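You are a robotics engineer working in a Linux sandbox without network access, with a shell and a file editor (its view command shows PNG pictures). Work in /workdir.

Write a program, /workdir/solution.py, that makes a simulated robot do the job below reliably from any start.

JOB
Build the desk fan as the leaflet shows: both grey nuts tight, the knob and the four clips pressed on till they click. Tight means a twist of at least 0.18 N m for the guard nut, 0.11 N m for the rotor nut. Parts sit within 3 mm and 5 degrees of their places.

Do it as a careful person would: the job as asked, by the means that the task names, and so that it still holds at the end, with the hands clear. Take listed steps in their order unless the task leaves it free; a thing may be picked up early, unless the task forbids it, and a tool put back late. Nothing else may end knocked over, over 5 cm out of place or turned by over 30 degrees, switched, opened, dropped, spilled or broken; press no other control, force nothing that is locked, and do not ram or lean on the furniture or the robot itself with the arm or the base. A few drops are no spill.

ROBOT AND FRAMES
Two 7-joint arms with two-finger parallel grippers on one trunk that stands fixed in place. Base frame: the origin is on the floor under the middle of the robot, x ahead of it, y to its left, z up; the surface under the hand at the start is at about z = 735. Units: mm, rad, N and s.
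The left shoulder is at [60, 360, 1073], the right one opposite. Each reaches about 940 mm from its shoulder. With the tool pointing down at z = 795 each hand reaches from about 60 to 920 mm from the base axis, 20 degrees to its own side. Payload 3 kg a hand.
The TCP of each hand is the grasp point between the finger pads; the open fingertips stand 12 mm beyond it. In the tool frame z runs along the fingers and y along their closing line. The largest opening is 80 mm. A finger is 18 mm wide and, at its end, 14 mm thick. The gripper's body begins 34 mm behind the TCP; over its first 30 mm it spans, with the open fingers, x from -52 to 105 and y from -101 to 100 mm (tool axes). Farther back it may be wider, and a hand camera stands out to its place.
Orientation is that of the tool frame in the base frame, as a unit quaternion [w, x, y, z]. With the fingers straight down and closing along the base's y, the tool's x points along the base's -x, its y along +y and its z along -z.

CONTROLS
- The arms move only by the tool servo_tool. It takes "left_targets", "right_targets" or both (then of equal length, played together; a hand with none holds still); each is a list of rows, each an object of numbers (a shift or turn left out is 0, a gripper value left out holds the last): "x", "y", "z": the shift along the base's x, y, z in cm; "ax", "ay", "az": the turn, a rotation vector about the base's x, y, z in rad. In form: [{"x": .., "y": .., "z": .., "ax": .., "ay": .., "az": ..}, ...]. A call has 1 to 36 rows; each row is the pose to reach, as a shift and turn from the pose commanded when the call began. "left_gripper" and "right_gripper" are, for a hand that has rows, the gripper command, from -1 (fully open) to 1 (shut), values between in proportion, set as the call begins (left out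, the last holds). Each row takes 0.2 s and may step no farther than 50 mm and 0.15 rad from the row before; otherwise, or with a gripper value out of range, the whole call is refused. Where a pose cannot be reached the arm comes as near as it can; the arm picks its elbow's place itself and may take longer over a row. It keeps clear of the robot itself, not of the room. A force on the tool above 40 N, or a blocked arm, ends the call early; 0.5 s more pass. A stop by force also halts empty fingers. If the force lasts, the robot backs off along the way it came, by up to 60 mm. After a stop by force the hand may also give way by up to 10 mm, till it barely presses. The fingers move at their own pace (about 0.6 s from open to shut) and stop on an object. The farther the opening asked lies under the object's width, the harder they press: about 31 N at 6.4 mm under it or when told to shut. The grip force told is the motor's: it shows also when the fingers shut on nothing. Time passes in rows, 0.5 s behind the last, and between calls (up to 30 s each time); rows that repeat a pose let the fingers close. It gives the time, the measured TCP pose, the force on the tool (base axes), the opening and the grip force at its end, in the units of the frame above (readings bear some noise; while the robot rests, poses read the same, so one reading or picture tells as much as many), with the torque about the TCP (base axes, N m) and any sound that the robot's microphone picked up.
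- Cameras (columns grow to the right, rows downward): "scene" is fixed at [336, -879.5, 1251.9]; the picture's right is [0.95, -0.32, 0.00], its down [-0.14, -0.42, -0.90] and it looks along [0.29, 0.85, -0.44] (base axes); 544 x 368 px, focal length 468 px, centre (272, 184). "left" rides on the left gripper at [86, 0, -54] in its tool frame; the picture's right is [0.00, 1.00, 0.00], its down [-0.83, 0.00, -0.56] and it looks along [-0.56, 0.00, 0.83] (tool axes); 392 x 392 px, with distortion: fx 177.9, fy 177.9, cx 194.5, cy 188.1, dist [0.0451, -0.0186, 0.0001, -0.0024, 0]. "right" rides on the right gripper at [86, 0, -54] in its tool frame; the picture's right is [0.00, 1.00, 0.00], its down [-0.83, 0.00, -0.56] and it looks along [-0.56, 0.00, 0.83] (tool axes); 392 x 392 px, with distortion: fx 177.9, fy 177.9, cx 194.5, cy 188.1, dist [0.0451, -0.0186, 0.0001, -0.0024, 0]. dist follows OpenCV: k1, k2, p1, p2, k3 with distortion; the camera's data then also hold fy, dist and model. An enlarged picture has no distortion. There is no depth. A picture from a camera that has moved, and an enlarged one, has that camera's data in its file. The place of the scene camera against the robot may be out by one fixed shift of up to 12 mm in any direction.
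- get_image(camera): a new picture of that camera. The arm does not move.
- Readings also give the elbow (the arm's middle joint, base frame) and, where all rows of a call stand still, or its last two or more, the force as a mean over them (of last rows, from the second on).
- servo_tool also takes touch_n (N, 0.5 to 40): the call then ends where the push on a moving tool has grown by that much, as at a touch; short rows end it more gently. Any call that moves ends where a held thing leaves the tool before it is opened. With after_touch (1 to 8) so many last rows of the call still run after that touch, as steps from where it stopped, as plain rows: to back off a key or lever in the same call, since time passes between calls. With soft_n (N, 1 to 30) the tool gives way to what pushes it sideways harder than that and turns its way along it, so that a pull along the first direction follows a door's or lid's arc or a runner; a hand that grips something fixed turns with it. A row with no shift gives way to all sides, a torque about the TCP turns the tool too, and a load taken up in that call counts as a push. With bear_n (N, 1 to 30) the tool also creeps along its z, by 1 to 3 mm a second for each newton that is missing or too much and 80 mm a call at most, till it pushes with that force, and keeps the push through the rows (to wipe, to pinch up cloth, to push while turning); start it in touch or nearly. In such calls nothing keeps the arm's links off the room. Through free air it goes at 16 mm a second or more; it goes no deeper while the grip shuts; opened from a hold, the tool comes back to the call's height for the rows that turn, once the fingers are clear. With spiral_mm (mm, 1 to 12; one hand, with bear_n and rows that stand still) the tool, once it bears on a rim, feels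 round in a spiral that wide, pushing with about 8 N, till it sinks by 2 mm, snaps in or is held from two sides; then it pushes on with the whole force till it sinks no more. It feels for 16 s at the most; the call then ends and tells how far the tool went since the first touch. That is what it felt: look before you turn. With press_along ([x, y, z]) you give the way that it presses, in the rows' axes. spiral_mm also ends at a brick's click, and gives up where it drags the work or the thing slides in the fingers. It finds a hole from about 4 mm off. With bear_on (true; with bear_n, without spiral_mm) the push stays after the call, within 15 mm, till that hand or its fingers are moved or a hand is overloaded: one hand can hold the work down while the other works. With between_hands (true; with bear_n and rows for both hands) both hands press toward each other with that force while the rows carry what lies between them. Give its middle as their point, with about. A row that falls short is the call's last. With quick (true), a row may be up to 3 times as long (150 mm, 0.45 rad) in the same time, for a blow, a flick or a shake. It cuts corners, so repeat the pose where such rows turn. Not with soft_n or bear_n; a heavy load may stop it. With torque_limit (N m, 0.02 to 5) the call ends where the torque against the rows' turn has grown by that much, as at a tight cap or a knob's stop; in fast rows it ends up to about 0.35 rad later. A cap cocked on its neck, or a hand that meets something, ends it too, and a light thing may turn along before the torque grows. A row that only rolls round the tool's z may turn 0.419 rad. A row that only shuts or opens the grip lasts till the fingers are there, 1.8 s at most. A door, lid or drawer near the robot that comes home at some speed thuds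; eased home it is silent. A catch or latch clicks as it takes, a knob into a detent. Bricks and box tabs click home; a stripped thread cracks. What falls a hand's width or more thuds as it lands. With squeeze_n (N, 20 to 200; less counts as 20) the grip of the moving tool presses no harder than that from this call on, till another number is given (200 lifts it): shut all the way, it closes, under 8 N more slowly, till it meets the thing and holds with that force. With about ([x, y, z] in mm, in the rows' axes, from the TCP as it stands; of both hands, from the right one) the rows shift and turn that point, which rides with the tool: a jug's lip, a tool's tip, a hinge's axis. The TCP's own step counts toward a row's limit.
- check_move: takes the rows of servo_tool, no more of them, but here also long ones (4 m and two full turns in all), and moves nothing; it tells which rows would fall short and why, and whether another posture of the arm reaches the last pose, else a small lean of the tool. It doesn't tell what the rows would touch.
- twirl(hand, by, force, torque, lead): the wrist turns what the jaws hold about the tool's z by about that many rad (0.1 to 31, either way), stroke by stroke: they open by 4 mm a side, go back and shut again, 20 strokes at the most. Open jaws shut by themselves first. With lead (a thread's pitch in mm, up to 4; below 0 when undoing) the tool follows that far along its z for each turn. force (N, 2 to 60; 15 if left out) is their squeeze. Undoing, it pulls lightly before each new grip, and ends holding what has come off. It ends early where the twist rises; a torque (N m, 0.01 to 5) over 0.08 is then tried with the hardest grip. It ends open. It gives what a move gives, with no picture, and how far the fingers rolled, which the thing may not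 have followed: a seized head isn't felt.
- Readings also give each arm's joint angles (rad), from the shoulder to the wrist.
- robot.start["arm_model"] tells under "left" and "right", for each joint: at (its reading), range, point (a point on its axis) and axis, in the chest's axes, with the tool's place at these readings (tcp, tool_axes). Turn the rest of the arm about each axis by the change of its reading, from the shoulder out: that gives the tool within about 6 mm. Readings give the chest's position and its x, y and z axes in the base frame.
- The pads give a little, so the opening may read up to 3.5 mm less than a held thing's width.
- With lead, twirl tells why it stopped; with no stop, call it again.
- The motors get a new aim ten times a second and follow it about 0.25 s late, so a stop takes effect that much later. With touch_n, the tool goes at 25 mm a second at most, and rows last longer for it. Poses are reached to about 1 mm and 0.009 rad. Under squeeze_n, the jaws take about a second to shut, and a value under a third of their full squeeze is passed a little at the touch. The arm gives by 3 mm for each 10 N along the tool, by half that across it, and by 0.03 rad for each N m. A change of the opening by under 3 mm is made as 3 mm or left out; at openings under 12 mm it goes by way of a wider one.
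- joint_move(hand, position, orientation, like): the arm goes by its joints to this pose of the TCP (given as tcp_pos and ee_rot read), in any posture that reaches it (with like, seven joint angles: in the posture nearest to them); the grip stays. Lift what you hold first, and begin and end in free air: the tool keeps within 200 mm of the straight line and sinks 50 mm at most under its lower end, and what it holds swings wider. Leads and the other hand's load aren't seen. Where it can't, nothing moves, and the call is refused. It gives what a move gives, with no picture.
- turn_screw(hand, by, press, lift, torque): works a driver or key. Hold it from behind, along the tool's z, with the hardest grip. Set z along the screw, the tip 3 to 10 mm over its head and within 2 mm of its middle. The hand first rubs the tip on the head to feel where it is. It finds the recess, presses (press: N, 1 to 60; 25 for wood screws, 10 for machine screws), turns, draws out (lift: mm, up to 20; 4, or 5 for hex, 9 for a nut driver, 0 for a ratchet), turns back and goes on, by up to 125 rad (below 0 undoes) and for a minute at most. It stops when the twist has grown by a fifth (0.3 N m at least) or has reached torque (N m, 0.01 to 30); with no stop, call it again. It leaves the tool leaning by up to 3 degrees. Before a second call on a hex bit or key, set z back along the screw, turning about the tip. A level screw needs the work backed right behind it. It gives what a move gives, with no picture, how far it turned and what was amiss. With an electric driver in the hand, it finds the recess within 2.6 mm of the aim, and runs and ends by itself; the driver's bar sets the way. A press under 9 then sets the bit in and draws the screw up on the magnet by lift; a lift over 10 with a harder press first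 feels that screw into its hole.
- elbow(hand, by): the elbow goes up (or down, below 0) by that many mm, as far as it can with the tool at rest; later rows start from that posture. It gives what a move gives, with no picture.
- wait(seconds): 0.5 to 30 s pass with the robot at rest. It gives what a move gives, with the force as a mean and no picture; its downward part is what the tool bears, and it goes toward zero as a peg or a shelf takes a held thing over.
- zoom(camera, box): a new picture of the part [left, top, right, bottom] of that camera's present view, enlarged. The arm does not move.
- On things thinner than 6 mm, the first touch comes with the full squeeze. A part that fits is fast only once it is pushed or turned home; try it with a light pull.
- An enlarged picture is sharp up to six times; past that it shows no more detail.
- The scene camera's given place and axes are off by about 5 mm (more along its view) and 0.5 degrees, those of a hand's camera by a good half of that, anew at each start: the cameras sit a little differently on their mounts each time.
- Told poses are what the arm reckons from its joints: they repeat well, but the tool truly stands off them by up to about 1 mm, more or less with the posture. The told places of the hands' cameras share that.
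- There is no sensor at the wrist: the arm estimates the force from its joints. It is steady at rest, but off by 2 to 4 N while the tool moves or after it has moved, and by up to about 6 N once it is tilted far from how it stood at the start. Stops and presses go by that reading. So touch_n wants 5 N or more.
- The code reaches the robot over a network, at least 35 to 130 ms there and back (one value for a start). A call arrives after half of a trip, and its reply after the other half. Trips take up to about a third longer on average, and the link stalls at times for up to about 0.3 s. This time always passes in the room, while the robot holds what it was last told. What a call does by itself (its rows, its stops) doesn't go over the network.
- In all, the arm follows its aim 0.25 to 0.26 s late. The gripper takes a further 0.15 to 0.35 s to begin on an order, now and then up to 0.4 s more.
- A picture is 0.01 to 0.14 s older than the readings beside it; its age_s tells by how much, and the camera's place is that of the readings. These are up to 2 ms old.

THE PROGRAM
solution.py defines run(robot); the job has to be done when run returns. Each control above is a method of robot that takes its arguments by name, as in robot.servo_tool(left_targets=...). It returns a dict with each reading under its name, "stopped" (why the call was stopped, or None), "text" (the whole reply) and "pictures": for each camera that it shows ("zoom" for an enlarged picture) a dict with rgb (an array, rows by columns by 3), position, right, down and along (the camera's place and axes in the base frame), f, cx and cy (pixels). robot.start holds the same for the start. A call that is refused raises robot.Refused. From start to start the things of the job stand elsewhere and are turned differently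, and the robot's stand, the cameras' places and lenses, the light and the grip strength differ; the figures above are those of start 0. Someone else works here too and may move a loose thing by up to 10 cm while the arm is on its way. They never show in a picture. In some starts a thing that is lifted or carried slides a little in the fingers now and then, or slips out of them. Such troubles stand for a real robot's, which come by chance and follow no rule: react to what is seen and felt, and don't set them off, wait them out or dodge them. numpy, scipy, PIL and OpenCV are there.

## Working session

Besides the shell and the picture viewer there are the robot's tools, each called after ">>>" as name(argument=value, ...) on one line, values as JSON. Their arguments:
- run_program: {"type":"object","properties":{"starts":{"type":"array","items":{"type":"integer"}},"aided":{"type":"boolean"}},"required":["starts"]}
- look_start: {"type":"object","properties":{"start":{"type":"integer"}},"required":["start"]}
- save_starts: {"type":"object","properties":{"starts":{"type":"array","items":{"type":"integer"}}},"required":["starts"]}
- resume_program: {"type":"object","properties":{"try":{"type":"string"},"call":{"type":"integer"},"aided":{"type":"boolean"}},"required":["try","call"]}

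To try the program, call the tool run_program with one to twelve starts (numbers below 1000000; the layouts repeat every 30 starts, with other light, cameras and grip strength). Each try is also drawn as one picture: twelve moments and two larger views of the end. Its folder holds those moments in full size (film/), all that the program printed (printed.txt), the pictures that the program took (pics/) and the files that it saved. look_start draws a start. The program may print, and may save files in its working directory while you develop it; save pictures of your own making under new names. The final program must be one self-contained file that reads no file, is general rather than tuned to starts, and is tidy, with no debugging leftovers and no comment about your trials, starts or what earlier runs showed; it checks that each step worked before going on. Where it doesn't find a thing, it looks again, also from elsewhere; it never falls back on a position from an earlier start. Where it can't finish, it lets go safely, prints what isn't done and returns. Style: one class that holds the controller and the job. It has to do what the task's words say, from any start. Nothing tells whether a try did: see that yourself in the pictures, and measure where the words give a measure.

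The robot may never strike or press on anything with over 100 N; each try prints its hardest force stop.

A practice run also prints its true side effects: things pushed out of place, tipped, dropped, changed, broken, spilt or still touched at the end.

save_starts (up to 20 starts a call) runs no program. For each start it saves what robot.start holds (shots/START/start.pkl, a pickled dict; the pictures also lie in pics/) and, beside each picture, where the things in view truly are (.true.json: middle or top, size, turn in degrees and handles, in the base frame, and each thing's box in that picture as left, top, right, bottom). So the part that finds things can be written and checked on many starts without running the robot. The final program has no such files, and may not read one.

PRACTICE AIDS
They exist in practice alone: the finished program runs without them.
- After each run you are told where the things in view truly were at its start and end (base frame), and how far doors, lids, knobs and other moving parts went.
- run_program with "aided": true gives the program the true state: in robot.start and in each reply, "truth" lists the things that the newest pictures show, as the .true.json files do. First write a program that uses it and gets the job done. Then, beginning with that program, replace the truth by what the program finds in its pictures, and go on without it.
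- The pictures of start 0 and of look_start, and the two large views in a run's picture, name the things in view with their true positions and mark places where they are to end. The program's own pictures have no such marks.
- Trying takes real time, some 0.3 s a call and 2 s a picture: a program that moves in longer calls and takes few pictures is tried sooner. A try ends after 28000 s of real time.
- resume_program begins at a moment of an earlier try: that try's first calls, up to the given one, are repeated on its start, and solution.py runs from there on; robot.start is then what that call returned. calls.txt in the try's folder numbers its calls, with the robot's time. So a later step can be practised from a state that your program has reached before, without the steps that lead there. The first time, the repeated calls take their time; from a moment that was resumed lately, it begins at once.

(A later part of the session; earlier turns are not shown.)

```bash
cd /workdir && sed -n 330,660p src/job.py
```

```text
        cost = away + 4 * np.maximum(0, away - 80) + 20 * np.maximum(0, radius_of("stand") + 8 - self.room)
        for item in self.loose:
            short = elbow_room(item.name) - cell_distances(item.at)
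            cost += 1000 * (short > 0) if item.name in GUARDS else 300 * (short > 0) + 3 * np.clip(short + 60, 0, 60)
        return np.array([*CELLS[best_cell(-cost)], TABLE])

    def seat(self, name, peg=0):
        """The pose of a part when it is fitted."""
        offset = {"knob": PIN * [1, 1, 0], "clip": PEGS[peg]}.get(name, np.zeros(3))
        return chain(self.stand, pose(offset + PARTS[name].seat * UP))

    def measure(self, views, item, search=9.0, kind=ANY):
        """The pose of a thing that lies about where and how it is thought to."""
        if off_mat(item):
            seen = fit_pose(views, outline_of(item.name), item, [2, 2, 1, .02, .02, .03 * (item.name in GUARDS)], (3, 2, 1.2, .8, .6))
            seen.topples = 0
            return seen
        guess, turns = item, item.name in ("stand", *GUARDS) or item.topples == 1
        if search:
            yaws = YAWS[:16] - math.pi / 2 if item.topples == 1 else np.linspace(-.12, .12, 7) if turns else (0.0,)
            guess = search_pose(views, outline_of(item.name, item.topples, kind), item, lattice((search, search, 0), 1.0), 1.0, yaws)
        reaches = (3, 2, 1.2, .8, .6) if item.name in GUARDS else (2, 1.2, .8, .5, .5)
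        seen = fit_pose(views, outline_of(item.name, item.topples), guess, [3, 3, 0.7 if turns else 1.5, 0, 0, .05 * turns], reaches)
        seen.at[2], seen.topples = TABLE, item.topples
        return seen

    def measure_small(self, views, item):
        """The same for a small part, which may be upright, on its side or upside down."""
        name, body = item.name, ROUND[item.name]
        seen = self.measure(views, thing(name, item), 14)
        if seen.support < 0.9:
            fits = [self.measure(views, thing(name, item, topples), 14, kind) for topples in range(3) for kind in (ANY, ON_MAT)]
            seen = max(fits, key=lambda fit: fit.support - 0.1 * (fit.topples == 1))
        topples = 1 if seen.topples == 1 else 2 * (not body.through and bore_shows(views[0], name, seen, body.top))
        return seen if topples == seen.topples else self.measure(views, thing(name, seen, topples), search=0)

    def measure_guard(self, views, item):
        """The same for a guard, which may lean on the stand's foot."""
        seen = self.measure(views, item)
        if seen.support < 0.8:
            leaning = fit_askew(views, item.name, pose(item.at + 8 * UP, item.axes), (12, 12, 8), 0.3)
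            if leaning.support > seen.support + 0.1 and off_mat(leaning):
                seen, seen.topples = leaning, 0
        return seen

    def measure_fan(self, hand, yaw):
        """Take the stand's place anew, from straight above its shaft."""
        self.travel(hand, overlooking(self.stand.at, yaw, 300), rest=2)
        crowns = [name for name, _ in self.fitted if name in CROWNS]
        if not crowns and not hand.holds:
            seen = self.measure(self.look_at(hand, "stand", self.stand), self.stand)
            self.accept(self.stand, seen)
        views = [self.look(hand, self.stand.at + z * UP, radius) for z, radius in ((180, 20), (135, 45))]
        outline = crown_outline(crowns[-1]) if crowns else head_outline
        seen = search_pose(views, outline, self.stand, lattice((12, 12, 0), 0.8), 0.8)
        seen = fit_pose(views, outline, seen, [2, 2, 0, 0, 0, 0 if crowns else .02], (1.5, 1, .7, .5))
        if self.missing("rotor nut") and seen.support > 0.35:
            seen = fit_pose(views[:1], shaft_outline, seen, [1, 1, 0, 0, 0, 0], (1.5, 1, .7, .5, .5))
        if seen.support < 0.6:
            raise Trouble("the stand isn't where it was")
        self.stand = thing("stand", seen)

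    def measure_pegs(self, hand):
        """Take the stand's yaw anew, from the tabs of the bowl on it."""
        self.measure_fan(hand, 0.0)
        self.travel(hand, overlooking(self.stand.at, 0.0, 385, short=45), rest=2)
        bowl = self.seat("bowl")
        wide = self.look(hand, bowl.at + 34 * UP, 125)
        bowl = search_pose([wide], tab_outline, bowl, lattice((1, 1, 0), 1.0), 1.5, np.arange(-1.2, .37, .02))
        views = [wide] + [self.look(hand, place(bowl, peg + 36 * UP), 24) for peg in PEGS]
        seen = fit_pose(views, rim_outline, bowl, [1, 1, 1, 0, 0, .05], (3, 2, 1.2, .8, .6))
        if seen.support < 0.4:
            raise Trouble("the bowl's pegs can't be made out")
        self.stand.axes = seen.axes

    def measure_post(self, hand, name, peg, yaw):
        """The seat of the held part, from a fresh look at the post that it goes on."""
        seat = self.seat(name, peg)
        if name == "clip":
            self.travel(hand, overlooking(seat.at, yaw, 140), rest=2)
            views = [self.look(hand, seat.at, 18)]
            seen = search_pose(views, peg_in_eyelet_outline, seat, lattice((8, 8, 0), 0.5), 0.5)
            seen = fit_pose(views, peg_in_eyelet_outline, seen, [2, 2, 0, 0, 0, 0], (1, .7, .5))
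            if seen.support < 0.5:
                raise Trouble("the peg isn't where it was")
            seen = search_pose(views, peg_outline, seen, lattice((1.25, 1.25, 0), 0.25), 0.3)
            return fit_pose(views, peg_outline, seen, [.5, .5, 0, 0, 0, 0], (.5, .4, .4))
        if name == "knob":
            self.travel(hand, self.carrying(hand, pose(seat.at + 38 * UP, spin(yaw) @ self.held_axes(hand))), rest=2)
            views = [self.look(hand, place(self.stand, PIN), 16)]
            seen = search_pose(views, pin_outline, self.stand, lattice((3, 3, 0), 0.5), 0.6)
            seen = fit_pose(views, pin_outline, seen, [2, 2, 0, 0, 0, 0], (1.2, .8, .5, .5))
            if seen.support < 0.45:
                raise Trouble("the pin isn't where it was")
            return pose(seat.at + seen.at - self.stand.at, seat.axes)
        if name != "dome":
            self.measure_fan(hand, yaw)
        return self.seat(name, peg)

    # Taking, carrying and putting down

    def held_axes(self, hand):
        """The axes of the held part when it is upright and the tool has no yaw."""
        return spin(-stance_of(hand, inverse(hand.holds))[5])

    def carrying(self, hand, frame):
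        """The stance that puts the held part at this pose."""
        return stance_of(hand, chain(frame, inverse(hand.holds)))

    def viewpoints(self, item, stance):
        """Stances from which to measure a thing before it is gripped, the best first."""
        yaw, afar = stance[5], [overlooking(item.at, 0.0, 300, short) for short in (0, 90, 180)]
        if item.name == "stand" or item.name in GUARDS:
            return [overlooking(item.at, yaw, height) for height in ((300,) if item.name == "stand" else (250, 330))] + afar
        return [overlooking(item.at, yaw, height, 25) for height in (130, 190)] + [raised(stance, by) for by in (100, 60)] + afar

    def plan_grip(self, item, leans, cants=(0.0,), berth=WIDE_BERTH, goal=None):
        """The cost, hand and grip that suit best to take a thing, and to leave it at a goal."""
        grips, opening, plans = grips_of(item.name, leans, item.topples, cants), opening_for(item.name), []
        for hand in self.hands:
            stances = [stance_of(hand, chain(item, grip)) for grip in grips]
            views = self.costs(hand, [self.viewpoints(item, stance)[0] for stance in stances], opening)
            costs = self.costs(hand, stances, opening, item, berth) + np.minimum(0.3 * views, 15) + 3 * hand.parked
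            if goal:
                leaving = self.costs(hand, [stance_of(hand, chain(goal, grip)) for grip in grips], opening, item, CLOSE_BERTH)
                costs += 0.3 * np.repeat(leaving.reshape(len(leans), -1).min(1), len(grips) // len(leans))
            plans.append((costs.min(), hand, grips[np.argmin(costs)]))
        return min(plans, key=lambda plan: plan[0])

    def accept(self, item, seen):
        """Take over what was measured of a thing.  Tells whether it lies as it was thought to."""
        if seen.support < (0.3 if item.name == "stand" else 0.55):
            self.impostors.append(item)
            raise Trouble(f"the {item.name} isn't where it was")
        as_thought = seen.topples == item.topples and abs(wrapped(yaw_of(seen) - yaw_of(item))) < 0.3
        item.ends_known &= seen.topples == item.topples or ROUND[item.name].through
        item.at, item.axes, item.topples = seen.at, seen.axes, seen.topples
        return as_thought

    def find(self, hand, item, grip):
        """Measure a loose thing from above and from close by, and end over it.  Tells whether the grip still suits it."""
        name, opening = item.name, opening_for(item.name)
        stance = stance_of(hand, chain(item, grip))
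        self.travel(hand, self.first_possible(hand, self.viewpoints(item, stance), opening), opening, rest=2)
        views = self.look_at(hand, name, item)
        measure = self.measure_small if name in SMALL else self.measure_guard if name in GUARDS else self.measure
        if not self.accept(item, (self.measure if off_mat(item) else measure)(views, item)):
            return False
        over = 40 if name in ("stand", "bowl") else discs_of(item)[0, 2] - item.at[2] + 38 - grip.at[2]
        self.travel(hand, shifted(stance_of(hand, chain(item, grip)), over * item.axes[:, 2]), rest=2)
        close = self.look_at(hand, name, item)
        self.accept(copy.copy(item), self.measure(close, item, search=0))
        self.accept(item, self.measure(views + close, item, search=0))
        if item.topples == 1 and not item.ends_known and grip.axes[0, 0] < 0:
            item.ends_known = True
            if bore_shows(close[0], name, chain(item, toppled_pose(name, 1)), ROUND[name].top):
                item.axes = spin(math.pi) @ item.axes
                return False
        return self.gaps(hand, stance_of(hand, chain(item, grip))[None], opening, item)[0][0] > -1

    def grip(self, hand, item, grip):
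        """Pick a thing up.  Leaves it, and tells so, if it turns out to lie otherwise than planned for."""
        name = item.name
        if not self.find(hand, item, grip):
            return False
        stance, canted = stance_of(hand, chain(item, grip)), abs(grip.axes[2, 1]) > 0.05
        if canted:
            self.stay(hand, 3, opening=opening_for(name, canted))
        if self.move(hand, stance, pace=5, rest=2, touch_n=12) and self.tool(hand).at[2] > stance[2] + 2:
            raise Trouble(f"the fingers met something beside the {name}")
        held = chain(inverse(self.tool(hand)), item)
        self.stay(hand, 6, opening=0)
        if not -3 < self.reading(hand, "width") - PARTS[name].width < 3 or self.reading(hand, "width") < 1:
            raise Trouble(f"the fingers didn't close on the {name}")
        if name != "bowl":  # the pads square the thing up and centre it
            askew = np.clip(math.atan(held.axes[1, 2] / held.axes[2, 2]), -0.15, 0.15)
            held = chain(pose([0, 0, 0], turn([askew, 0, 0])), held)
            held.at[1] = 0.0
        hand.holds, hand.first_sight = thing(name, held, item.topples), None
        if name == "stand":
            self.stand = None
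        else:
            self.loose = [other for other in self.loose if other is not item]
        if name in ROUND and name != "dome" and not item.topples and not canted:
            hand.first_sight = self.see_held(hand)
        self.lift(hand, 25, pace=15)
        self.check_hold(hand)
        if self.stand and item.at[2] < TABLE + 50:
            self.draw_out(hand)
        return True

    def from_shaft(self, hand):
        """The level way from the fan's shaft to the held part."""
        return (chain(self.tool(hand), hand.holds).at - self.stand.at) * [1, 1, 0]

    def draw_out(self, hand):
        """Draw the held part out from under the fan's head or bowl, if it reaches under them."""
        away, overhang = self.from_shaft(hand), 60 if self.missing("bowl") else radius_of("bowl")
        overlap = radius_of(hand.holds.name) + overhang + 15 - np.linalg.norm(away)
        if overlap > 0:
            self.move(hand, shifted(self.here(hand), overlap * unit(away)), pace=15)

    def see_held(self, hand):
        """Where the hand's camera sees the held part, in the tool's frame, and how surely."""
        name = hand.holds.name
        views = self.look_at(hand, name, chain(self.tool(hand), hand.holds))
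        guess = chain(views[0].tool, hand.holds)
        if name == "dome":
            guess = search_pose(views, dome_outline, guess, np.zeros((1, 3)), 1.0, np.linspace(-.2, .2, 27))
        if name in GUARDS:
            seen = fit_pose(views, outline_of(name), guess, [2, 2, 2, .03, .03, .05], (3, 2, 1.2, .8, .6))
        else:
            seen = fit_pose(views, outline_of(name), guess, [1.5, 1.5, .05, .05, .05, 0], (2, 1.2, .8, .5, .5))
        held = thing(name, chain(inverse(views[0].tool), seen))
        held.support = seen.support
        return held

    def check_hold(self, hand):
        """Make sure that the held part is still where it is thought to be."""
        name = hand.holds.name
        if name not in GUARDS and not hand.first_sight:
            return
        seen = self.see_held(hand)
        if seen.support < 0.45:
            raise Trouble(f"the {name} sits badly in the fingers")
        if name in GUARDS:
            hand.holds = seen
            return
        change = chain(inverse(hand.first_sight), seen)
        if np.linalg.norm(change.at) > 2.8 or tilt_of(change) > 0.11:
            raise Trouble(f"the {name} has slid in the fingers")

    def plan_release(self, hand, choices, berth=WIDE_BERTH):
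        """Of these choices (cost, pose) for the held part: the pose that the hand can best give it."""
        stances = np.array([self.carrying(hand, frame) for _, frame in choices])
        costs = self.costs(hand, stances, opening_for(hand.holds.name), berth=berth)
        costs += np.abs(stances[:, 5] - self.here(hand)[5]) + [cost for cost, _ in choices]
        if not np.isfinite(costs.min()):
            raise Trouble(f"no room to put the {hand.holds.name} down")
        return choices[np.argmin(costs)][1]

    def release(self, hand):
        name, hand.holds = hand.holds.name, None
        self.stay(hand, 4, opening=opening_for(name))
        self.lift(hand, 50)

    def set_down(self, hand, choices):
        """Put the held thing on the mat."""
        name, topples = hand.holds.name, hand.holds.topples
        frame = self.plan_release(hand, choices)
        stance = self.carrying(hand, frame)
        self.travel(hand, raised(stance, 32))
        self.move(hand, raised(stance, -2), pace=3, touch_n=7)
        if name == "stand":
            self.stand = thing(name, frame)
        else:
            self.loose.append(thing(name, frame, topples))
        self.release(hand)

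    def shift_aside(self, item, others=()):
        """Take a part in whatever way it can be gripped, and put it down at a handy place."""
        cost, hand, grip = self.plan_grip(item, ANY_LEAN)
        if cost > 80:
            cost, hand, grip = self.plan_grip(item, ANY_LEAN, (0.0, *CANTS.get(item.name, ())), CLOSE_BERTH)
        if not np.isfinite(cost):
            raise Trouble(f"no way to grip the {item.name}")
        if self.grip(hand, item, grip):
            self.set_down(hand, self.free_spots(hand, others))

    def tip_up(self, item):
        """Give a toppled part a quarter turn toward upright: take it leaning one way, and put it down leaning the other."""
        name = item.name
        cost, hand, grip = self.plan_grip(item, (TIPPING_LEAN,))
        if not np.isfinite(cost):
            self.shift_aside(item)
        elif self.grip(hand, item, grip):
            lean = -1.0 if item.topples == 2 and radius_of(name) > 10 else -0.8
            height = middle_height(name, item.topples * math.pi / 2 - TIPPING_LEAN + lean)
            hand.holds = thing(name, inverse(tipping_grip(height, 0.0, lean)), item.topples - 1)
            self.set_down(hand, self.free_spots(hand))

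    def drag_rotor(self, item):
        """Draw the rotor toward the robot, with the fingertips on its hub."""
        plans = []
        for hand, lean, way in itertools.product(self.hands, (0.3, 0.45, 0.6, 0.8), np.linspace(-1.2, 1.2, 13)):
            out = math.atan2(*(item.at - hand.shoulder)[1::-1])
            axes = spin(out + math.pi) @ turn([0, lean, 0]) @ DOWN
            start = stance_of(hand, pose(item.at + top_of("rotor") * UP - 9 * heading(out) - axes @ [-9, 0, 12], axes))
            pull = -np.clip(np.linalg.norm((item.at - hand.shoulder)[:2]) - 720, 30, 90) * heading(out + way)
            path = item.at + np.linspace(0, 1, 8)[:, None] * pull
            room = min(np.linalg.norm(path - other.at, axis=1).min() - radius_of(other.name)
                       for other in [self.stand, *self.loose] if other is not item) - radius_of("rotor")
            stances = [start, shifted(start, pull)]
            plans.append((self.costs(hand, stances, 0, item).max() + 20 * abs(way) + 3 * max(0, 15 - room), hand, stances, pull))
        cost, hand, (start, end), pull = min(plans, key=lambda plan: plan[0])
        if not np.isfinite(cost):
            raise Trouble("the rotor is out of reach")
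        self.travel(hand, raised(start, 45), opening=0, rest=3)
        seen = self.measure(self.look_at(hand, "rotor", item), item)
        if seen.support < 0.45 or not self.move(hand, shifted(start, seen.at - item.at - 5 * UP), pace=4, touch_n=6):
            raise Trouble("the rotor isn't where it was")
        self.move(hand, self.here(hand) + end - start, pace=6, bear_n=6, press_along=[0, 0, -1])
        self.lift(hand, 40)
        self.survey()

    def take(self, name, goal):
        """Pick up a part so that it can go to its goal; right it or fetch it nearer first if it lies badly for that."""
        for _ in range(9):
            items = [item for item in self.loose if item.name == name]
            if not items:
                raise Trouble(f"the {name} isn't to be seen")
            plans = [(*self.plan_grip(item, PARTS[name].leans, goal=goal), item) for item in items]
            cost, hand, grip, item = min(plans, key=lambda plan: (plan[3].topples > 0, plan[0]))
            if item.topples:
                self.tip_up(item)
            elif np.isfinite(cost):
                if self.grip(hand, item, grip):
                    return hand
            elif name == "rotor":
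                self.drag_rotor(item)
            else:
                self.shift_aside(item)
        raise Trouble(f"no way to grip the {name}")

    # The steps of the leaflet

    def site_stand(self):
        """Carry the stand to free mat near the robot, where both hands have room round it."""
        if not self.stand:
            raise Trouble("the stand isn't to be seen")
        stand, site = self.stand, thing("stand", pose(self.work_spot()))
```

```bash
cd /workdir && sed -n 660,953p src/job.py
```

```text
        stand, site = self.stand, thing("stand", pose(self.work_spot()))
        for item in list(self.loose):
            if np.linalg.norm(item.at - site.at) < elbow_room(item.name) - CELL:
                self.shift_aside(item, [site])
        cost, hand, grip = self.plan_grip(stand, (0,))
        if np.linalg.norm(site.at - stand.at) > 30 and np.isfinite(cost):
            choices = self.stand_choices(site.at)
            self.grip(hand, stand, grip)
            self.set_down(hand, choices)
        self.measure_fan(hand, self.here(hand)[5] if abs(self.here(hand)[5]) < 1.6 else 0.0)

    def stand_choices(self, spot):
        """The stand's poses at a spot, with costs for crowding the parts and for leaving the hands no room at the knob."""
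        feet = np.array([discs_of(thing("stand", pose(spot, spin(yaw))))[:len(FOOT)] for yaw in YAWS])
        feet[..., 2] = TABLE
        costs = 50 * np.maximum(0, 12 - least_gap(feet, np.vstack([TRUNK, *map(discs_of, self.loose)]), self.leaflet, flat=True))
        grip = grip_pose("knob", math.pi, PARTS["knob"].leans[0])
        for hand in self.hands:
            stances = [stance_of(hand, chain(pose(spot + spin(yaw) @ (PIN - 10 * UP), spin(yaw)), grip)) for yaw in YAWS]
            costs += np.minimum(self.costs(hand, stances, opening_for("knob"), self.stand), 200)
        return [(2 * cost, pose(spot, spin(yaw))) for cost, yaw in zip(costs, YAWS)]

    def lower_onto(self, hand, frame):
        """Lower the held part to its rest; tells whether it went onto its post."""
        def stance(z):
            return self.carrying(hand, pose([*frame.at[:2], TABLE + z], frame.axes))

        name, part = hand.holds.name, PARTS[hand.holds.name]
        self.move(hand, stance(part.entry + 3), pace=5, touch_n=8)
        self.move(hand, stance(part.entry + 2.5), pace=5)
        self.move(hand, stance(part.rest - (0.7 if name == "bowl" else 3)), pace=1.5 if part.entry - part.rest < 20 else 2.5,
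                  rest=2, touch_n=7)
        held = self.see_held(hand) if name == "bowl" else hand.holds
        return getattr(held, "support", 1) > 0.45 and chain(self.tool(hand), held).at[2] < TABLE + part.entry - part.fit

    def bring_near(self, hand):
        """Carry the held part toward the fan low over the mat, where it can't fall far, and only then raise it."""
        start, away = self.here(hand), self.from_shaft(hand)
        share = max(0.0, 1 - (190 + radius_of(hand.holds.name)) / np.linalg.norm(away))
        first, last, _ = self.way(hand, shifted(start, -share * away), None)
        self.move(hand, first, last, raised(last, max(0.0, TABLE + 200 - last[2])), pace=30, rest=0)
        self.check_hold(hand)

    def offer(self, hand, seat, yaw, offsets):
        """Lower the held part onto its post, feeling round for it at these offsets.  Tells where it went on, if it did."""
        name = hand.holds.name
        part, hover = PARTS[name], {"knob": 50, "dome": 208}.get(name, 199)
        self.travel(hand, self.carrying(hand, pose([*seat.at[:2], TABLE + hover], seat.axes)), rest=2)
        self.check_hold(hand)
        if name in GUARDS:
            self.move(hand, self.carrying(hand, pose([*seat.at[:2], TABLE + part.entry + 14], seat.axes)), pace=5, rest=2, touch_n=8)
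            self.check_hold(hand)
        for offset in offsets:
            aim = seat.at + spin(yaw) @ [*offset, 0] * (0.8 if name == "bowl" else 1)
            if self.lower_onto(hand, pose(aim, seat.axes)):
                return aim
            self.lift(hand, 10 if name in GUARDS else 6, pace=4)
            self.check_hold(hand)
        self.lift(hand, TABLE + hover - chain(self.tool(hand), hand.holds).at[2], pace=15)
        return None

    def put_on(self, name, peg):
        """Take a part and leave it on its post.  Tells the hand that did so, and the part's seat."""
        part = PARTS[name]
        rest = chain(self.seat(name, peg), pose((part.rest - part.seat) * UP))
        hand = self.take(name, rest)
        choices = [(0.0, chain(rest, pose([0, 0, 0], spin(yaw)))) for yaw in (YAWS[::8] if name in GUARDS else YAWS)]
        frame = self.plan_release(hand, choices, CLOSE_BERTH)
        yaw = self.carrying(hand, frame)[5]
        if name != "knob":
            self.bring_near(hand)
        for offsets in (SEEK[:3], SEEK):
            seat = self.measure_post(hand, name, peg, yaw)
            if name == "bowl":
                self.check_hold(hand)
            aim = self.offer(hand, pose(seat.at, self.stand.axes @ rest.axes.T @ frame.axes), yaw, offsets)
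            if aim is not None:
                self.offered = True
                self.release(hand)
                return hand, pose(aim, seat.axes)
        raise Trouble(f"the {name} doesn't go on")

    def height_on_fan(self, hand, name, seat):
        """How far over its seat the hand's camera sees a part, or None if it isn't there."""
        part, outline = PARTS[name], outline_of(name)
        views = self.look_at(hand, name, pose(seat.at + (part.rest - part.seat) * UP, seat.axes))
        seen = search_pose(views, outline, pose(seat.at + 4 * UP, seat.axes), lattice((0, 0, 8), 0.5), 0.8)
        tilt = .02 * (name in GUARDS)
        seen = fit_pose(views, outline, seen, [.5, .5, 3, tilt, tilt, tilt], (2, 1.2, .8, .5))
        return seen.at[2] - seat.at[2] if seen.support > 0.5 else None

    def inspect(self, name, seat):
        """Look for a part on the fan, from above and then from aside.  Moves the seat to it and tells its height."""
        part, outline, opening = PARTS[name], outline_of(name), opening_for(name)
        rest = pose(seat.at + (part.rest - part.seat) * UP, seat.axes)
        hand, stance = self.hand_at(name, rest, part.leans[:1])
        heights = (210, 260) if name in GUARDS else (130, 190, 250)
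        self.travel(hand, self.first_possible(hand, [overlooking(seat.at, stance[5], z) for z in heights], opening), opening, rest=2)
        views = self.look_at(hand, name, seat)
        seen = search_pose(views, outline, seat, lattice((9, 9, 0), 0.8), 0.8)
        seen = fit_pose(views, outline, seen, [2, 2, 4, 0, 0, .05 * (name in GUARDS)], (2, 1.2, .8, .5))
        if seen.support < 0.5:
            return None
        shift = (seen.at - seat.at) * [1, 1, 0]
        self.travel(hand, shifted(stance, shift + 50 * UP), rest=2)
        height = self.height_on_fan(hand, name, pose(seat.at + shift, seen.axes))
        if height is not None:
            seat.at = seat.at + shift
        return height

    def hand_at(self, name, frame, leans):
        """The hand and stance that suit best for working on a part at this pose."""
        grips, plans = grips_of(name, leans), []
        for hand in self.hands:
            stances = np.array([stance_of(hand, chain(frame, grip)) for grip in grips])
            costs = self.costs(hand, stances, opening_for(name), berth=CLOSE_BERTH)
            costs += np.abs(stances[:, 5] - self.here(hand)[5]) + 8 * hand.parked
            plans.append((costs.min(), hand, stances[np.argmin(costs)]))
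        cost, hand, stance = min(plans, key=lambda plan: plan[0])
        if not np.isfinite(cost):
            raise Trouble(f"no room to work on the {name}")
        return hand, stance

    def press(self, name, seat):
        """Press a part home with the shut fingertips, till it clicks."""
        lean, top = PARTS[name].leans[0], seat.at + top_of(name) * UP
        hand, stance = self.hand_at(name, seat, (lean,))
        stance[:3] = top + (12 * math.cos(lean) + 7 * math.sin(lean)) * UP + 12 * lean * heading(stance[5])
        self.travel(hand, raised(stance, 24), opening=0, rest=4)
        self.move(hand, raised(stance, -6), pace=3, touch_n=7)
        for force in (20, 26, 30, 30):
            if not self.snaps:
                self.stay(hand, 6, bear_n=force, press_along=[0, 0, -1])
        self.lift(hand, 40)
        if not self.snaps:
            raise Trouble(f"the {name} didn't click")
        return hand

    def regrip_nut(self, hand, name, axis, room):
        """Open, turn the wrist back to leave this much room for turning, and centre on the nut."""
        stance = upright([*axis[:2], TABLE + (150.3 if name == "guard nut" else 188.5)], self.here(hand)[5])
        roll = hand.side * arm_state(hand, stance[None]).roll[0]
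        self.roll(hand, max(0.0, room - LAST_JOINT_SWING - roll), wait=3, opening=PARTS[name].width + 15)
        stance[5] = self.here(hand)[5]
        for _ in range(3):
            self.move(hand, stance, pace=8, rest=2, touch_n=12)
            if abs(self.tool(hand).at[2] - stance[2]) < 0.7:
                break

    def reach_nut(self, name, seat):
        hand, stance = self.hand_at(name, pose(seat.at + 7 * UP), (0,))
        self.travel(hand, upright(seat.at + 70 * UP, stance[5]), opening=PARTS[name].width + 15)
        return hand

    def run_down(self, name, seat):
        """Run a nut down its thread: most of the way in long strokes, and the rest with a feel for the seat."""
        hand = self.reach_nut(name, seat)
        while self.strokes < 7:
            self.regrip_nut(hand, name, seat.at, 4.8)
            self.strokes += 1
            self.roll(hand, -4.7, wait=6, sink=0.9, opening=0)
        self.regrip_nut(hand, name, seat.at, 3.0)
        reply = self.call("twirl", hand=hand.name, by=12, force=20, torque=0.08, lead=0.2)
        if "twist" not in (reply["stopped"] or ""):
            raise Trouble(f"the {name} doesn't come to its seat")
        return hand

    def twists(self, hand, count, by, **options):
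        """The wrist's twist reading after each of so many small clockwise turns."""
        readings = []
        for _ in range(count):
            self.roll(hand, -by, pace=0.03, **options)
            readings.append(self.reading(hand, "moment")[2])
        return readings

    def tighten(self, name, seat):
        """Twist a nut tight, bearing on it so that the stand doesn't turn along.  Tells its height over its seat."""
        hand = self.run_down(name, seat)
        for force in BEARING[name]:
            self.regrip_nut(hand, name, seat.at, 3.0)
            idle = np.mean(self.twists(hand, 8, 0.03))
            self.stay(hand, 5, opening=0)
            twist = np.mean(self.twists(hand, 5, 0.12, bear_n=force)[1:]) - idle
            self.stay(hand, 4, opening=PARTS[name].width + 15)
            self.lift(hand, 45)
            height = self.inspect(name, seat)
            self.stand.at[:2] = seat.at[:2]
            if height is None or twist > TIGHT[name] + 0.06:
                return height
            hand = self.reach_nut(name, seat)
        raise Trouble(f"the {name} doesn't get tight")

    def retrieve(self, name):
        """Look whether a part has fallen on the fan, and if so put it back on the mat."""
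        if name == "rotor nut" and not self.missing("rotor"):  # the blades would hide it
            self.fitted.remove(("rotor", 0))
            self.loose.append(thing("rotor", self.seat("rotor")))
            self.shift_aside(self.loose[-1])
        hand, views = min(self.hands, key=lambda hand: hand.parked), []
        z, extents, *limits = FALLS[name]
        middle = self.stand.at + z * UP
        for aside in (-80, 80):
            self.travel(hand, overlooking(self.stand.at + [0, aside, 0], 0.0, 385, 70), opening=80, rest=2)
            views.append(self.look(hand, middle, extents[0] + radius_of(name) + 15))
        seen = fit_askew(views, name, pose(middle, self.stand.axes), extents, *limits)
        if seen.support > 0.6:
            self.loose = [item for item in self.loose if item.name != name] + [thing(name, seen)]
            self.shift_aside(self.loose[-1])
            raise Trouble(f"the {name} lay amiss on the fan")

    def whereabouts(self, name, seat):
        """After a setback: the height of a part over its seat if it is on its post, else None."""
        on_mat = any(item.name == name and item.sure for item in self.loose)
        height = self.inspect(name, seat) if self.offered or not on_mat else None
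        if height is None or height > 2 and name not in (*TIGHT, "knob", "clip"):
            self.offered = False
            if name in FALLS and not on_mat:
                self.retrieve(name)
        return height

    def fit(self, name, peg=0):
        """Put a part on the fan, unless it is there already, and make it fast."""
        seat = self.seat(name, peg)
        height = self.whereabouts(name, seat) if self.setbacks else None
        if height is None:
            if name == "rotor nut" and self.missing("rotor"):
                self.fit("rotor")
            self.snaps = self.strokes = 0
            hand = min(self.hands, key=lambda hand: hand.parked)
            if name in ("spacer", "dome"):  # the stand may have turned while the nut was twisted
                self.measure_pegs(hand)
            elif self.setbacks and self.missing("bowl"):
                self.measure_fan(hand, 0.0)
            hand, seat = self.put_on(name, peg)
            height = self.height_on_fan(hand, name, seat)
        if height is None:
            raise Trouble(f"the {name} isn't on the fan")
        if name in TIGHT:
            height = self.tighten(name, seat)
        elif name in ("knob", "clip"):
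            height = self.height_on_fan(self.press(name, seat), name, seat)
        if height is None or height > 2:
            raise Trouble(f"the {name} isn't down on its seat")
        self.fitted.append((name, peg))
        self.offered, self.snaps, self.strokes = False, 0, 0

    def prepare(self):
        for hand in self.hands:
            calibrated = self.calibrate(hand)
            self.park(hand)
            if not calibrated:
                self.calibrate(hand)
        self.survey()

    def let_go(self):
        """Leave both hands empty and clear of everything."""
        for hand in self.hands:
            if hand.holds:
                self.lift(hand, 30, pace=10)
                self.set_down(hand, self.free_spots(hand, nearby=hand.holds.name in GUARDS))
            elif not hand.parked:
                self.stay(hand, 4, opening=min(80.0, self.reading(hand, "width") + 16))
                self.lift(hand, np.clip(TABLE + 240 - self.tool(hand).at[2], 0, 40), pace=15)

    def attempt(self, step, *arguments):
        """Do a step; after a setback look at the table anew and try again."""
        for self.setbacks in range(TRIES):
            try:
                if self.setbacks:
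                    self.let_go()
                    self.survey()
                step(*arguments)
                return True
            except Trouble as trouble:
                print(f"Setback at {self.now['t']:.0f} s: {trouble}.")
        return False

    def build(self):
        steps = [("looking round", self.prepare), ("placing the stand", self.site_stand)]
        steps += [(name, self.fit, name) for name in ("knob", "bowl", "guard nut", "spacer", "rotor", "rotor nut", "dome")]
        steps += [(f"clip {peg + 1}", self.fit, "clip", peg) for peg in range(4)]
        while steps and self.attempt(*steps[0][1:]):
            steps.pop(0)
        try:
            self.let_go()
            for hand in self.hands:
                self.park(hand)
        except Trouble as trouble:
            print(f"While clearing the hands: {trouble}.")
        print("Not done: " + ", ".join(step[0] for step in steps) + "." if steps else "The fan is built.")


def run(robot):
    FanBuilder(robot).build()
```

```bash
cd /workdir && cat src/plan.py; cat dev/pl0.py; cat v/pl_after.txt | head -70
```

```text
# grip: the TCP's height over the part's bottom; width: what the jaws then read; leans: the leans of the
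# tool with which it can go on the fan; entry, rest, seat: the height of its bottom where it meets its
# post, where it comes to rest when lowered, and where it ends; fit: how far it must sink to be on the post.
Part = collections.namedtuple("Part", "grip width leans entry rest seat fit")
PARTS = {
    "stand": Part(160, 7, (0,), 0, 0, 0, 0),
    "knob": Part(16, 27, (.28,), 31, 21.3, 20, 5),
    "bowl": Part(46.5, 3, (0,), 128, 125, 125, 1),
    "guard nut": Part(18, 48, (0, -.15), 141, 135.9, 129, 2.5),
    "spacer": Part(14, 17, (0, -.15, .15, -.3), 182, 141, 141, 7),
    "rotor": Part(27, 39, (0, -.15, .15), 182, 150, 150, 7),
    "rotor nut": Part(15, 27, (0, -.15, .15, -.3, .3), 182, 178.9, 172, 1.2),
    "dome": Part(50, 45, (0,), 175, 159, 159, 12),
    "clip": Part(17, 15, (0, -.15, .15, -.3, .3), 175, 165.5, 164, 2.5),
}
GUARDS = ("bowl", "dome")
SMALL = ("knob", "guard nut", "spacer", "rotor nut", "clip")
# Where a part may lie when it has fallen on the fan: its height, how far from the shaft at that height,
# how much it may lean, and how far it is clear of the shaft.
FALLS = {"bowl": (135, (72, 72, 24), 0.5, 0), "dome": (168, (40, 40, 12), 0.3, 0), "rotor": (148, (81, 81, 18), 0.5, 0),
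         "guard nut": (130, (64, 64, 0), 0, 34), "spacer": (130, (64, 64, 0), 0, 30), "rotor nut": (130, (64, 64, 0), 0, 35)}
# A tool that leans by a positive angle has its camera's side down.
ANY_LEAN = (0, -.15, .15, -.3, .3, .4, -.45, -.6, -.75)
TIPPING_LEAN = 0.4
CANTS = {"clip": (-.35, -.25, -.15, .15, .25, .35), "knob": (-.15, .15), "rotor nut": (-.15, .15), "spacer": (-.12, .12)}
YAWS = np.linspace(0, 2 * math.pi, 32, endpoint=False)

# The room that things take, as upright discs: x, y, top, radius.
BULK = {name: [(0, 0, body.top, body.radius)] for name, body in ROUND.items()}
FOOT = [(x, y, 18, 40) for x in (-15, 12, 38, 65) for y in (-20, 20)]
BULK["stand"] = FOOT + [(78, 0, 31, 4), (0, 0, 128, 34), (0, 42, 112, 18), (0, -42, 112, 18), (0, 0, 141, 14), (0, 0, 182, 4)]
BULK["bowl"] = ([(0, 0, 4, 66)] + [(*81 * heading(a)[:2], 34, 7) for a in np.arange(48) * math.pi / 24]
                + [(*peg[:2], top, radius) for peg in PEGS for top, radius in ((34, 10), (50, 3))])
BULK["dome"] += [(0, 0, 18, 87), (0, 0, 30, 70), (0, 0, 38, 50)] + [(*peg[:2], 4, 9) for peg in PEGS]
BULK["rotor"] += [(0, 0, 14, 68)]

# The hand behind its fingers, as balls: x, y, z, radius.
HAND_BALLS = np.array([(x, y, -44, 10) for x in (-22, 0, 22) for y in np.linspace(-91, 91, 11)]
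                      + [(x, y, -75, 10) for x in (-22, 22) for y in (-91, -65, 65, 91)]
                      + [(-42, y, z, 10) for y in np.linspace(-40, 40, 5) for z in (-57, -75)]
                      + [(x, y, z, 10) for x, z in ((50, -60), (75, -44), (95, -44)) for y in (-14, 0, 14)]
                      + [(0, 0, z, 58) for z in (-110, -160, -210)], float)
# The wrist and the forearm, as balls of ARM_RADIUS: how far up the forearm, and how far to its side.
ARM_BALLS = np.array([(0, -75), (0, 0), (0, 75), (90, -65), (90, 0), (90, 65), (180, 0)], float)
ARM_RADIUS, UPPER_ARM, FOREARM, FOREARM_KINK = 55.0, 326.6, 392.8, 0.21
LAST_JOINT_MIDDLE, LAST_JOINT_SWING, LEAST_WRIST_PITCH = -0.785, 2.45, -0.25
SHORTEST_STRETCH, LONGEST_STRETCH = 200.0, 708.0
LEAFLET_SLOPE = 1.75


def thing(name, frame, topples=0, sure=True):
    """A thing at its place.  A small part may lie on its side (one topple) or upside down (two)."""
    return SimpleNamespace(name=name, at=frame.at, axes=frame.axes, topples=topples, sure=sure, ends_known=True)


def off_mat(item):
    """Whether a thing lies on something, or leans against it."""
    return item.at[2] > TABLE + 1


def radius_of(name):
    return max(math.hypot(x, y) + radius for x, y, _, radius in BULK[name])


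def top_of(name):
    return max(disc[2] for disc in BULK[name])


def elbow_room(name):
    """How far from the fan's shaft a loose part has to lie."""
    return radius_of(name) + (80 if name in GUARDS else 120 if name in ("knob", "rotor") else 160)


def opening_for(name, canted=False):
    return PARTS[name].width + (22 if name in GUARDS else 10 if canted else 18)


def discs_of(item):
    bulk = np.array(BULK[item.name], float)
    if item.topples == 1:
        bulk[0, 2:] = 2 * bulk[0, 3], math.hypot(bulk[0, 3], bulk[0, 2] / 2)
    return np.column_stack([place(item, bulk[:, :3]), bulk[:, 3]])


def finger_balls(opening):
    return np.array([(x, side * (opening / 2 + y), z, 3) for x in (-6, 6) for side in (-1, 1)
                     for y, z in ((3, 9), (11, 7), (11, -5), (19, -17))], float)


def grip_pose(name, yaw, lean, cant=0.0):
    """The tool's pose in a part's frame, when it grips that part.  With a cant, one finger stands higher than the other."""
    axes = spin(yaw) @ turn([cant, -lean, 0]) @ DOWN
    dip = 12 * math.cos(lean) + 9 * abs(math.sin(lean))
    height = max(PARTS[name].grip, dip + 1.5)
    if cant:
        height = max(height, dip * math.cos(cant) + (opening_for(name, True) / 2 + 14) * abs(math.sin(cant)) - 0.7)
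    pads = (height - 12 + top_of(name)) / 2
    return pose(pads * UP + axes[:, 2] * (height - pads) / axes[2, 2], axes)


def tipping_grip(height, yaw, lean):
    """The tool's pose that has a small part's middle, at this height, just inside the fingertips."""
    axes = spin(yaw) @ turn([0, -lean, 0]) @ DOWN
    return pose(height * UP - axes @ [-3, 0, 8.5], axes)


def grips_of(name, leans, topples=0, cants=(0.0,)):
    if topples:
        height = max(9.0, middle_height(name, topples * math.pi / 2))
        yaws = YAWS if topples == 2 else (0.0,) if leans == (TIPPING_LEAN,) and not ROUND[name].through else (0.0, math.pi)
        return [tipping_grip(height, yaw, lean) for lean in leans for yaw in yaws]
    if name == "bowl":
        return [pose(peg + PARTS[name].grip * UP, spin(math.atan2(peg[1], peg[0]) + way * math.pi / 2) @ DOWN)
                for peg in PEGS for way in (-1, 1)]
    yaws = {"stand": (math.pi / 2, -math.pi / 2), "dome": YAWS[4::8]}.get(name, YAWS)
    return [grip_pose(name, yaw, lean, cant) for cant in cants for lean in leans for yaw in yaws]


# A stance is a tool pose as six numbers: position, lean (a level rotation vector) and yaw.
def stance_pose(stances):
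    zeros = np.zeros_like(stances[..., :1])
    lean, yaw = np.concatenate([stances[..., 3:5], zeros], -1), np.concatenate([zeros, zeros, stances[..., 5:]], -1)
    return pose(stances[..., :3], turn(lean) @ turn(yaw) @ DOWN)


def stance_of(hand, tool, last_joint=LAST_JOINT_MIDDLE):
    """The stance of a tool pose, with the yaw that puts the arm's last joint nearest to this angle."""
    down = tool.axes[:, 2]
    lean = np.cross(-UP, down)
    lean *= math.atan2(np.linalg.norm(lean), -down[2]) / (np.linalg.norm(lean) + 1e-12)
    yaw = yaw_of(pose(tool.at, turn(-lean) @ tool.axes @ DOWN))
    out = tool.at - 207 * down - hand.shoulder
    near = math.atan2(out[1], out[0]) + hand.side * last_joint
    return np.array([*tool.at, *lean[:2], near + wrapped(yaw - near)])


def upright(at, yaw):
    return np.array([*at, 0.0, 0.0, yaw])


def raised(stance, by):
    return stance + [0, 0, by, 0, 0, 0]


def shifted(stance, by):
    return stance + [*by, 0, 0, 0]


def overlooking(point, yaw, height, short=0.0):
    """The stance that puts the camera this high over a point, or so much short of it."""
    return upright(point + (height + MOUNT_AT[2]) * UP + (MOUNT_AT[0] - short) * heading(yaw), yaw)


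def route(start, goals, pace):
    """Stances along straight lines through the goals, a step apart; the steps downward are short."""
    steps = []
    for goal in goals:
        change = goal - start
        count = max(1, math.ceil(max(np.linalg.norm(change[:3]) / pace, -change[2] / 24, np.linalg.norm(change[3:]) / 0.14)))
        steps += [start + change * (k + 1) / count for k in range(count)]
        start = goal
    return steps


def arm_state(hand, stances):
    """How the arm stands for each stance, with its elbow up.

    It tells the stretch from shoulder to wrist, the wrist's pitch, how far the last
    joint has rolled from its middle, and the balls of the wrist and the forearm.  These
    come twice, as the wrist may stand toward the elbow or toward the shoulder.
    """
    axes = stance_pose(stances).axes
    down = axes[..., 2]
    flange = stances[:, :3] - 207 * down
    forearm, homeward = unit(hand.shoulder - flange), square_to(hand.shoulder - flange, UP)
    for _ in range(2):
        back = square_to(forearm + 0.3 * homeward, down)
        wrist = flange + 88 * back
        stretch, inward = np.linalg.norm(hand.shoulder - wrist, axis=1), unit(hand.shoulder - wrist)
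        cosine = np.clip((stretch ** 2 + FOREARM ** 2 - UPPER_ARM ** 2) / (2 * FOREARM * stretch), -1, 1)
        rise = FOREARM_KINK + np.arccos(cosine)[:, None]
        forearm = np.cos(rise) * inward + np.sin(rise) * square_to(UP, inward)
    centres = np.hstack([(flange + 88 * way)[:, None] + ARM_BALLS[:, :1] * forearm[:, None]
                         + ARM_BALLS[:, 1:] * np.cross(down, way)[:, None] for way in (back, square_to(homeward, down))])
    rough = stances[:, 5] - np.arctan2(-inward[:, 1], -inward[:, 0])
    roll = rough + wrapped(np.arctan2(np.sum(back * axes[..., 1], 1), np.sum(back * axes[..., 0], 1)) - rough)
    return SimpleNamespace(stretch=stretch, pitch=np.arctan2(np.sum(forearm * back, 1), -np.sum(forearm * down, 1)),
                           roll=hand.side * roll - LAST_JOINT_MIDDLE,
                           balls=np.concatenate([centres, np.full((*centres.shape[:2], 1), ARM_RADIUS)], -1))


def carried(stances, balls):
    """Balls of the tool's frame, in the base frame for each stance."""
    tools = stance_pose(stances)
    centres = tools.at[:, None] + balls[:, :3] @ tools.axes.transpose(0, 2, 1)
    return np.concatenate([centres, np.broadcast_to(balls[:, 3:], (*centres.shape[:2], 1))], -1)


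def least_gap(balls, discs, leaflet, flat=False):
    """For each set of balls (or flat discs): its least distance from the discs and from the leaflet."""
    spread, radius = (balls[..., 3], 0.0) if flat else (0.0 * balls[..., 3], balls[..., 3])
    aside = np.linalg.norm(balls[..., None, :2] - discs[:, :2], axis=-1) - discs[:, 3] - spread[..., None]
    above = balls[..., None, 2] - discs[:, 2]
    gap = np.hypot(np.maximum(aside, 0), np.maximum(above, 0)) + np.minimum(np.maximum(aside, above), 0)
    down_the_slope = balls[..., :2] - (balls[..., 2:3] - TABLE) * [1 / LEAFLET_SLOPE, 0]
    return (np.minimum(gap.min(-1), 0.9 * leaflet[cell_of(down_the_slope)] - spread) - radius).min(-1)
import sys,pickle,time
sys.path.insert(0,'/workdir/tools')
exec(''.join(open('/workdir/src/'+f+'.py').read() for f in('core','models','survey','plan','job')))
from truth import truth
N={'fan stand':'stand','bowl guard':'bowl','domed guard':'dome','fan rotor':'rotor','speed knob':'knob','guard nut':'guard nut','shaft spacer':'spacer','rotor nut':'rotor nut','guard clip':'clip'}
for s in map(int,sys.argv[1:]) if sys.argv[1:] else range(30):
    t0=time.time()
    b=FanBuilder(SimpleNamespace(start=pickle.load(open(f'/workdir/shots/{s}/start.pkl','rb'))))
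    for t in truth(s):
        if t['name'] not in N: continue
        n=N[t['name']];at=np.array([*t['centre'][:2],TABLE]);a=math.radians(t['yaw'])
        if n=='stand': b.stand=thing(n,pose(at-25*heading(a-math.pi/2),spin(a-math.pi/2)))
        else: b.loose.append(thing(n,pose(at,spin(a*(n in GUARDS)))))
    b.map_room((CELLS[...,0]>230)&(CELLS[...,1]<330)&(CELLS[...,1]>-380))
    spot=b.work_spot();pre=''
    for it in list(b.loose):
        if np.linalg.norm(it.at-spot)<elbow_room(it.name)-CELL:
            c,h,g=b.plan_grip(it,ANY_LEAN);b.loose=[i for i in b.loose if i is not it];h.holds=thing(it.name,inverse(g));it.at=b.plan_release(h,b.free_spots(h,[thing('stand',pose(spot))])).at;h.holds=None;b.loose.append(it);pre+=f'ASIDE {it.name} {c:.0f} {it.at[:2]}'
    c,h,g=b.plan_grip(b.stand,(0,));yaws=b.stand_choices(spot)
    h.holds=thing('stand',inverse(g));b.now[h.name+'_tcp_pos']=chain(b.stand,g).at;b.stand=None
    f=b.plan_release(h,yaws);b.stand=thing('stand',f);h.holds=None
    out=f"{s}: {pre} {spot[:2].astype(int)} {yaw_of(f):.1f} c{c:.0f}{h.name[0]}"
    for n,peg in [(n,0) for n in("knob","bowl","guard nut","spacer","rotor","rotor nut","dome")]+[('clip',k) for k in range(4)]:
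        c,h,g,it=min([(*b.plan_grip(i,PARTS[n].leans,goal=chain(b.seat(n,peg),pose((PARTS[n].rest-PARTS[n].seat)*UP))),i) for i in b.loose if i.name==n],key=lambda p:p[0])
        tag=''
        if not np.isfinite(c):
            c,h,g=b.plan_grip(it,ANY_LEAN);tag='F'
        lean=math.acos(min(1,-g.axes[2,2]))
        out+=f" | {n[0]+n[-1]} {tag}{h.name[0]}{c:.0f}"+(f"/{lean:.2f}" if lean>.01 and n!='knob' else '')
        if tag: g=grips_of(n,PARTS[n].leans)[0]
        b.loose=[i for i in b.loose if i is not it];h.holds=thing(n,inverse(g));p=PARTS[n]
        try:
            f=b.plan_release(h,[(0,pose(b.seat(n,peg).at+(p.rest-p.seat)*UP,spin(y))) for y in yaw_of(b.stand)+(YAWS[::8] if n in GUARDS else YAWS)],2)
            out+=" %.0f"%b.costs(h,[b.carrying(h,f)],opening_for(n),berth=2)[0]
        except Trouble: out+=' XX'
        h.holds=None
        if n in('knob','clip'):
            try: b.hand_at(n,b.seat(n,peg),p.leans[:1])
            except Trouble: out+=' PP'
        b.fitted.append((n,peg))
    print(out.replace('0.','.').replace(' | ','|'),'%.0fs'%(time.time()-t0))
0:  [370 -70] -.8 c3r|kb r43 35|bl l6 10|gt r15 40|sr r18 49|rr l4 4|rt r3 0|de r3 1|cp r5 7|cp r12 30|cp r11 11|cp r12 9 6s
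1:  [347 -92] .8 c4r|kb r43 38|bl l6 11|gt r19 40|sr l19 54|rr l20 5|rt r4 0|de r3 1|cp r12 29|cp r16/.15 18|cp r25/.15 16|cp l38/.30 26 6s
2:  [410 -22] -.8 c4r|kb r27 35|bl l6 9|gt r17 40|sr l28 50|rr l13 1|rt l3 1|de r3 1|cp r5 7|cp r13 32|cp r14 7|cp r36/.30 25 6s
3:  [420   0] .8 c3l|kb l40 35|bl l6 9|gt r23 40|sr l18 49|rr l21/.15 6|rt r23/.15 6|de r3 1|cp l12 6|cp r5 7|cp r5 6|cp r5 7 6s
4:  [420   0] -.8 c3r|kb l39 41|bl l6 9|gt r15 40|sr l37/.15 53|rr Fl30/.30 0|rt r3 0|de r3 1|cp r5 7|cp r13 33|cp r12 7|cp r21/.15 11 6s
5:  [420   0] -.8 c4r|kb r36 35|bl l6 9|gt l16 40|sr l24 49|rr l7 0|rt r7 0|de r3 1|cp r5 7|cp l13/.15 11|cp r5 7|cp r11 6 5s
6:  [420   0] .0 c3l|kb l43 36|bl l6 9|gt r15 40|sr r22 49|rr l12 0|rt r9 0|de r3 0|cp r7 14|cp r13 32|cp r5 6|cp r33/.30 22 5s
7:  [412   5] -.8 c6r|kb l35 41|bl l6 9|gt r15 40|sr l18 49|rr l4 0|rt r3 0|de r3 1|cp r5 7|cp r13 33|cp r5 8|cp Fr37/.45 6 5s
8:  [420   0] -.8 c3l|kb l47 41|bl l6 9|gt r25 40|sr l18 49|rr l8 0|rt r11/.15 6|de r3 1|cp r5 7|cp l8 6|cp r5 7|cp r21/.15 11 5s
9:  [347 -35] .6 c3l|kb l32 35|bl l6 9|gt r23 40|sr l18 51|rr l4 2|rt r3 0|de r3 0|cp l5 6|cp r11 28|cp l19/.15 21|cp l22/.30 23 5s
10:  [395 165] 1.0 c3r|kb r47 57|bl l7 9|gt l17 40|sr l25/.15 53|rr l22/.15 6|rt r11 8|de r5 9|cp r15 41|cp r7 15|cp r6 10|cp r8 16 5s
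11:  [395  50] 1.0 c3l|kb l31 35|bl l6 9|gt r16 42|sr l21 49|rr l7 0|rt r9 3|de r4 3|cp l5 7|cp r6 9|cp r12/.15 11|cp r24/.15 18 5s
12:  [420   0] -.8 c5r|kb l28 41|bl l6 9|gt r17 40|sr l33/.15 53|rr l11 0|rt l29/.30 12|de r3 1|cp r5 7|cp r13 33|cp r14 7|cp l23/.15 19 5s
13:  [377  15] -.8 c6r|kb r25 35|bl l6 9|gt r26 41|sr r57/.30 48|rr l12 0|rt r35/.30 13|de r3 2|cp r5 8|cp r13 34|cp r8 8|cp r34/.30 25 5s
14:  [420   0] -.8 c4r|kb r44 35|bl l6 9|gt r24 40|sr l20 49|rr Fl68/.60 0|rt l13 0|de r3 1|cp r5 7|cp r13 33|cp r11 7|cp Fl58/.60 33 6s
15:  [420   0] .8 c4l|kb l40 35|bl l6 9|gt r15 40|sr l25 49|rr l23/.15 6|rt r6 0|de r3 1|cp l5 6|cp r10 7|cp r12 6|cp l21/.15 14 5s
16:  [367   0] 1.0 c3l|kb l25 35|bl l6 9|gt r17 40|sr l33/.15 53|rr l21/.15 6|rt r3 0|de r3 0|cp l9 6|cp r12 14|cp l18/.15 19|cp r50/.30 21 5s
17:  [347 -70] .8 c4l|kb r48 38|bl l6 9|gt r17 40|sr l19 53|rr l4 4|rt l4 4|de r3 1|cp l9 6|cp r15 34|cp l35/.30 29|cp l38/.30 25 5s
18:  [420   0] -.8 c4l|kb l47 41|bl l6 9|gt l21 40|sr r35/.15 53|rr l4 0|rt r12 0|de r3 1|cp r5 7|cp l14 6|cp r15 7|cp Fr42/.45 6 6s
19:  [412 -47] -1.4 c3r|kb l34 63|bl l6 9|gt l26 42|sr r21 49|rr l9 2|rt r24/.15 6|de r3 0|cp r5 6|cp r12 30|cp r13/.15 14|cp r24/.15 11 5s
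20:  [370 -62] .8 c6l|kb l25 35|bl l6 9|gt r15 40|sr l19 52|rr l12 3|rt l4 3|de r3 1|cp l5 6|cp r11 10|cp r12 9|cp r32/.30 21 5s
21:  [ 350 -105] -.8 c3r|kb l48 46|bl l6 12|gt r19 40|sr r27 49|rr l10 5|rt r3 0|de r4 1|cp r5 8|cp r11 28|cp r11 18|cp r21/.15 16 5s
22:  [420   0] -.8 c4l|kb l27 41|bl l6 9|gt r21 40|sr l18 49|rr l12 0|rt r5 0|de r3 1|cp r5 7|cp l15 6|cp r8 7|cp r23/.15 11 5s
23:  [347  65] -.8 c5r|kb l27 38|bl l6 9|gt l32/.15 47|sr l21 49|rr l3 0|rt r5 3|de r4 4|cp r6 10|cp r20/.15 22|cp r21/.15 22|cp r36/.30 20 5s
24:  [347 -32] .8 c10r|kb l33 35|bl l6 9|gt r17 40|sr r36/.15 53|rr l6 2|rt l23/.15 8|de r3 1|cp r12 32|cp r18 29|cp r23/.30 25|cp Fl36/.45 9 5s
25:  [347  32] -.6 c24r|kb r26 35|bl l6 11|gt r28 42|sr r18 51|rr Flinf 0|rt r9 2|de r3 2|cp r6 10|cp l9 11|cp r12 29|cp l26/.15 17 5s
26:  [420   0] -.8 c5r|kb r30 35|bl l6 9|gt l34/.15 47|sr l33/.15 53|rr l3 0|rt r3 0|de r3 1|cp r5 7|cp r16/.15 19|cp r10 7|cp r24/.15 11 5s
27:  [365 -37] .8 c5r|kb l37 35|bl l6 9|gt r15 40|sr l18 51|rr l33/.15 8|rt r10 0|de r3 1|cp l12/.15 11|cp r10 23|cp r5 7|cp r8 7 5s
28:  [402 -40] -.8 c4r|kb r25 35|bl l6 9|gt r15 40|sr r20 49|rr l16 2|rt r14 0|de r6 1|cp r5 7|cp l7 6|cp r5 7|cp r10 6 5s
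29:  [420   0] -1.4 c4l|kb l35 61|bl l6 9|gt r18 40|sr r19 49|rr l6 0|rt l29/.30 12|de r3 0|cp r9 6|cp r18/.15 18|cp r14 13|cp r24/.15 11 5s
```

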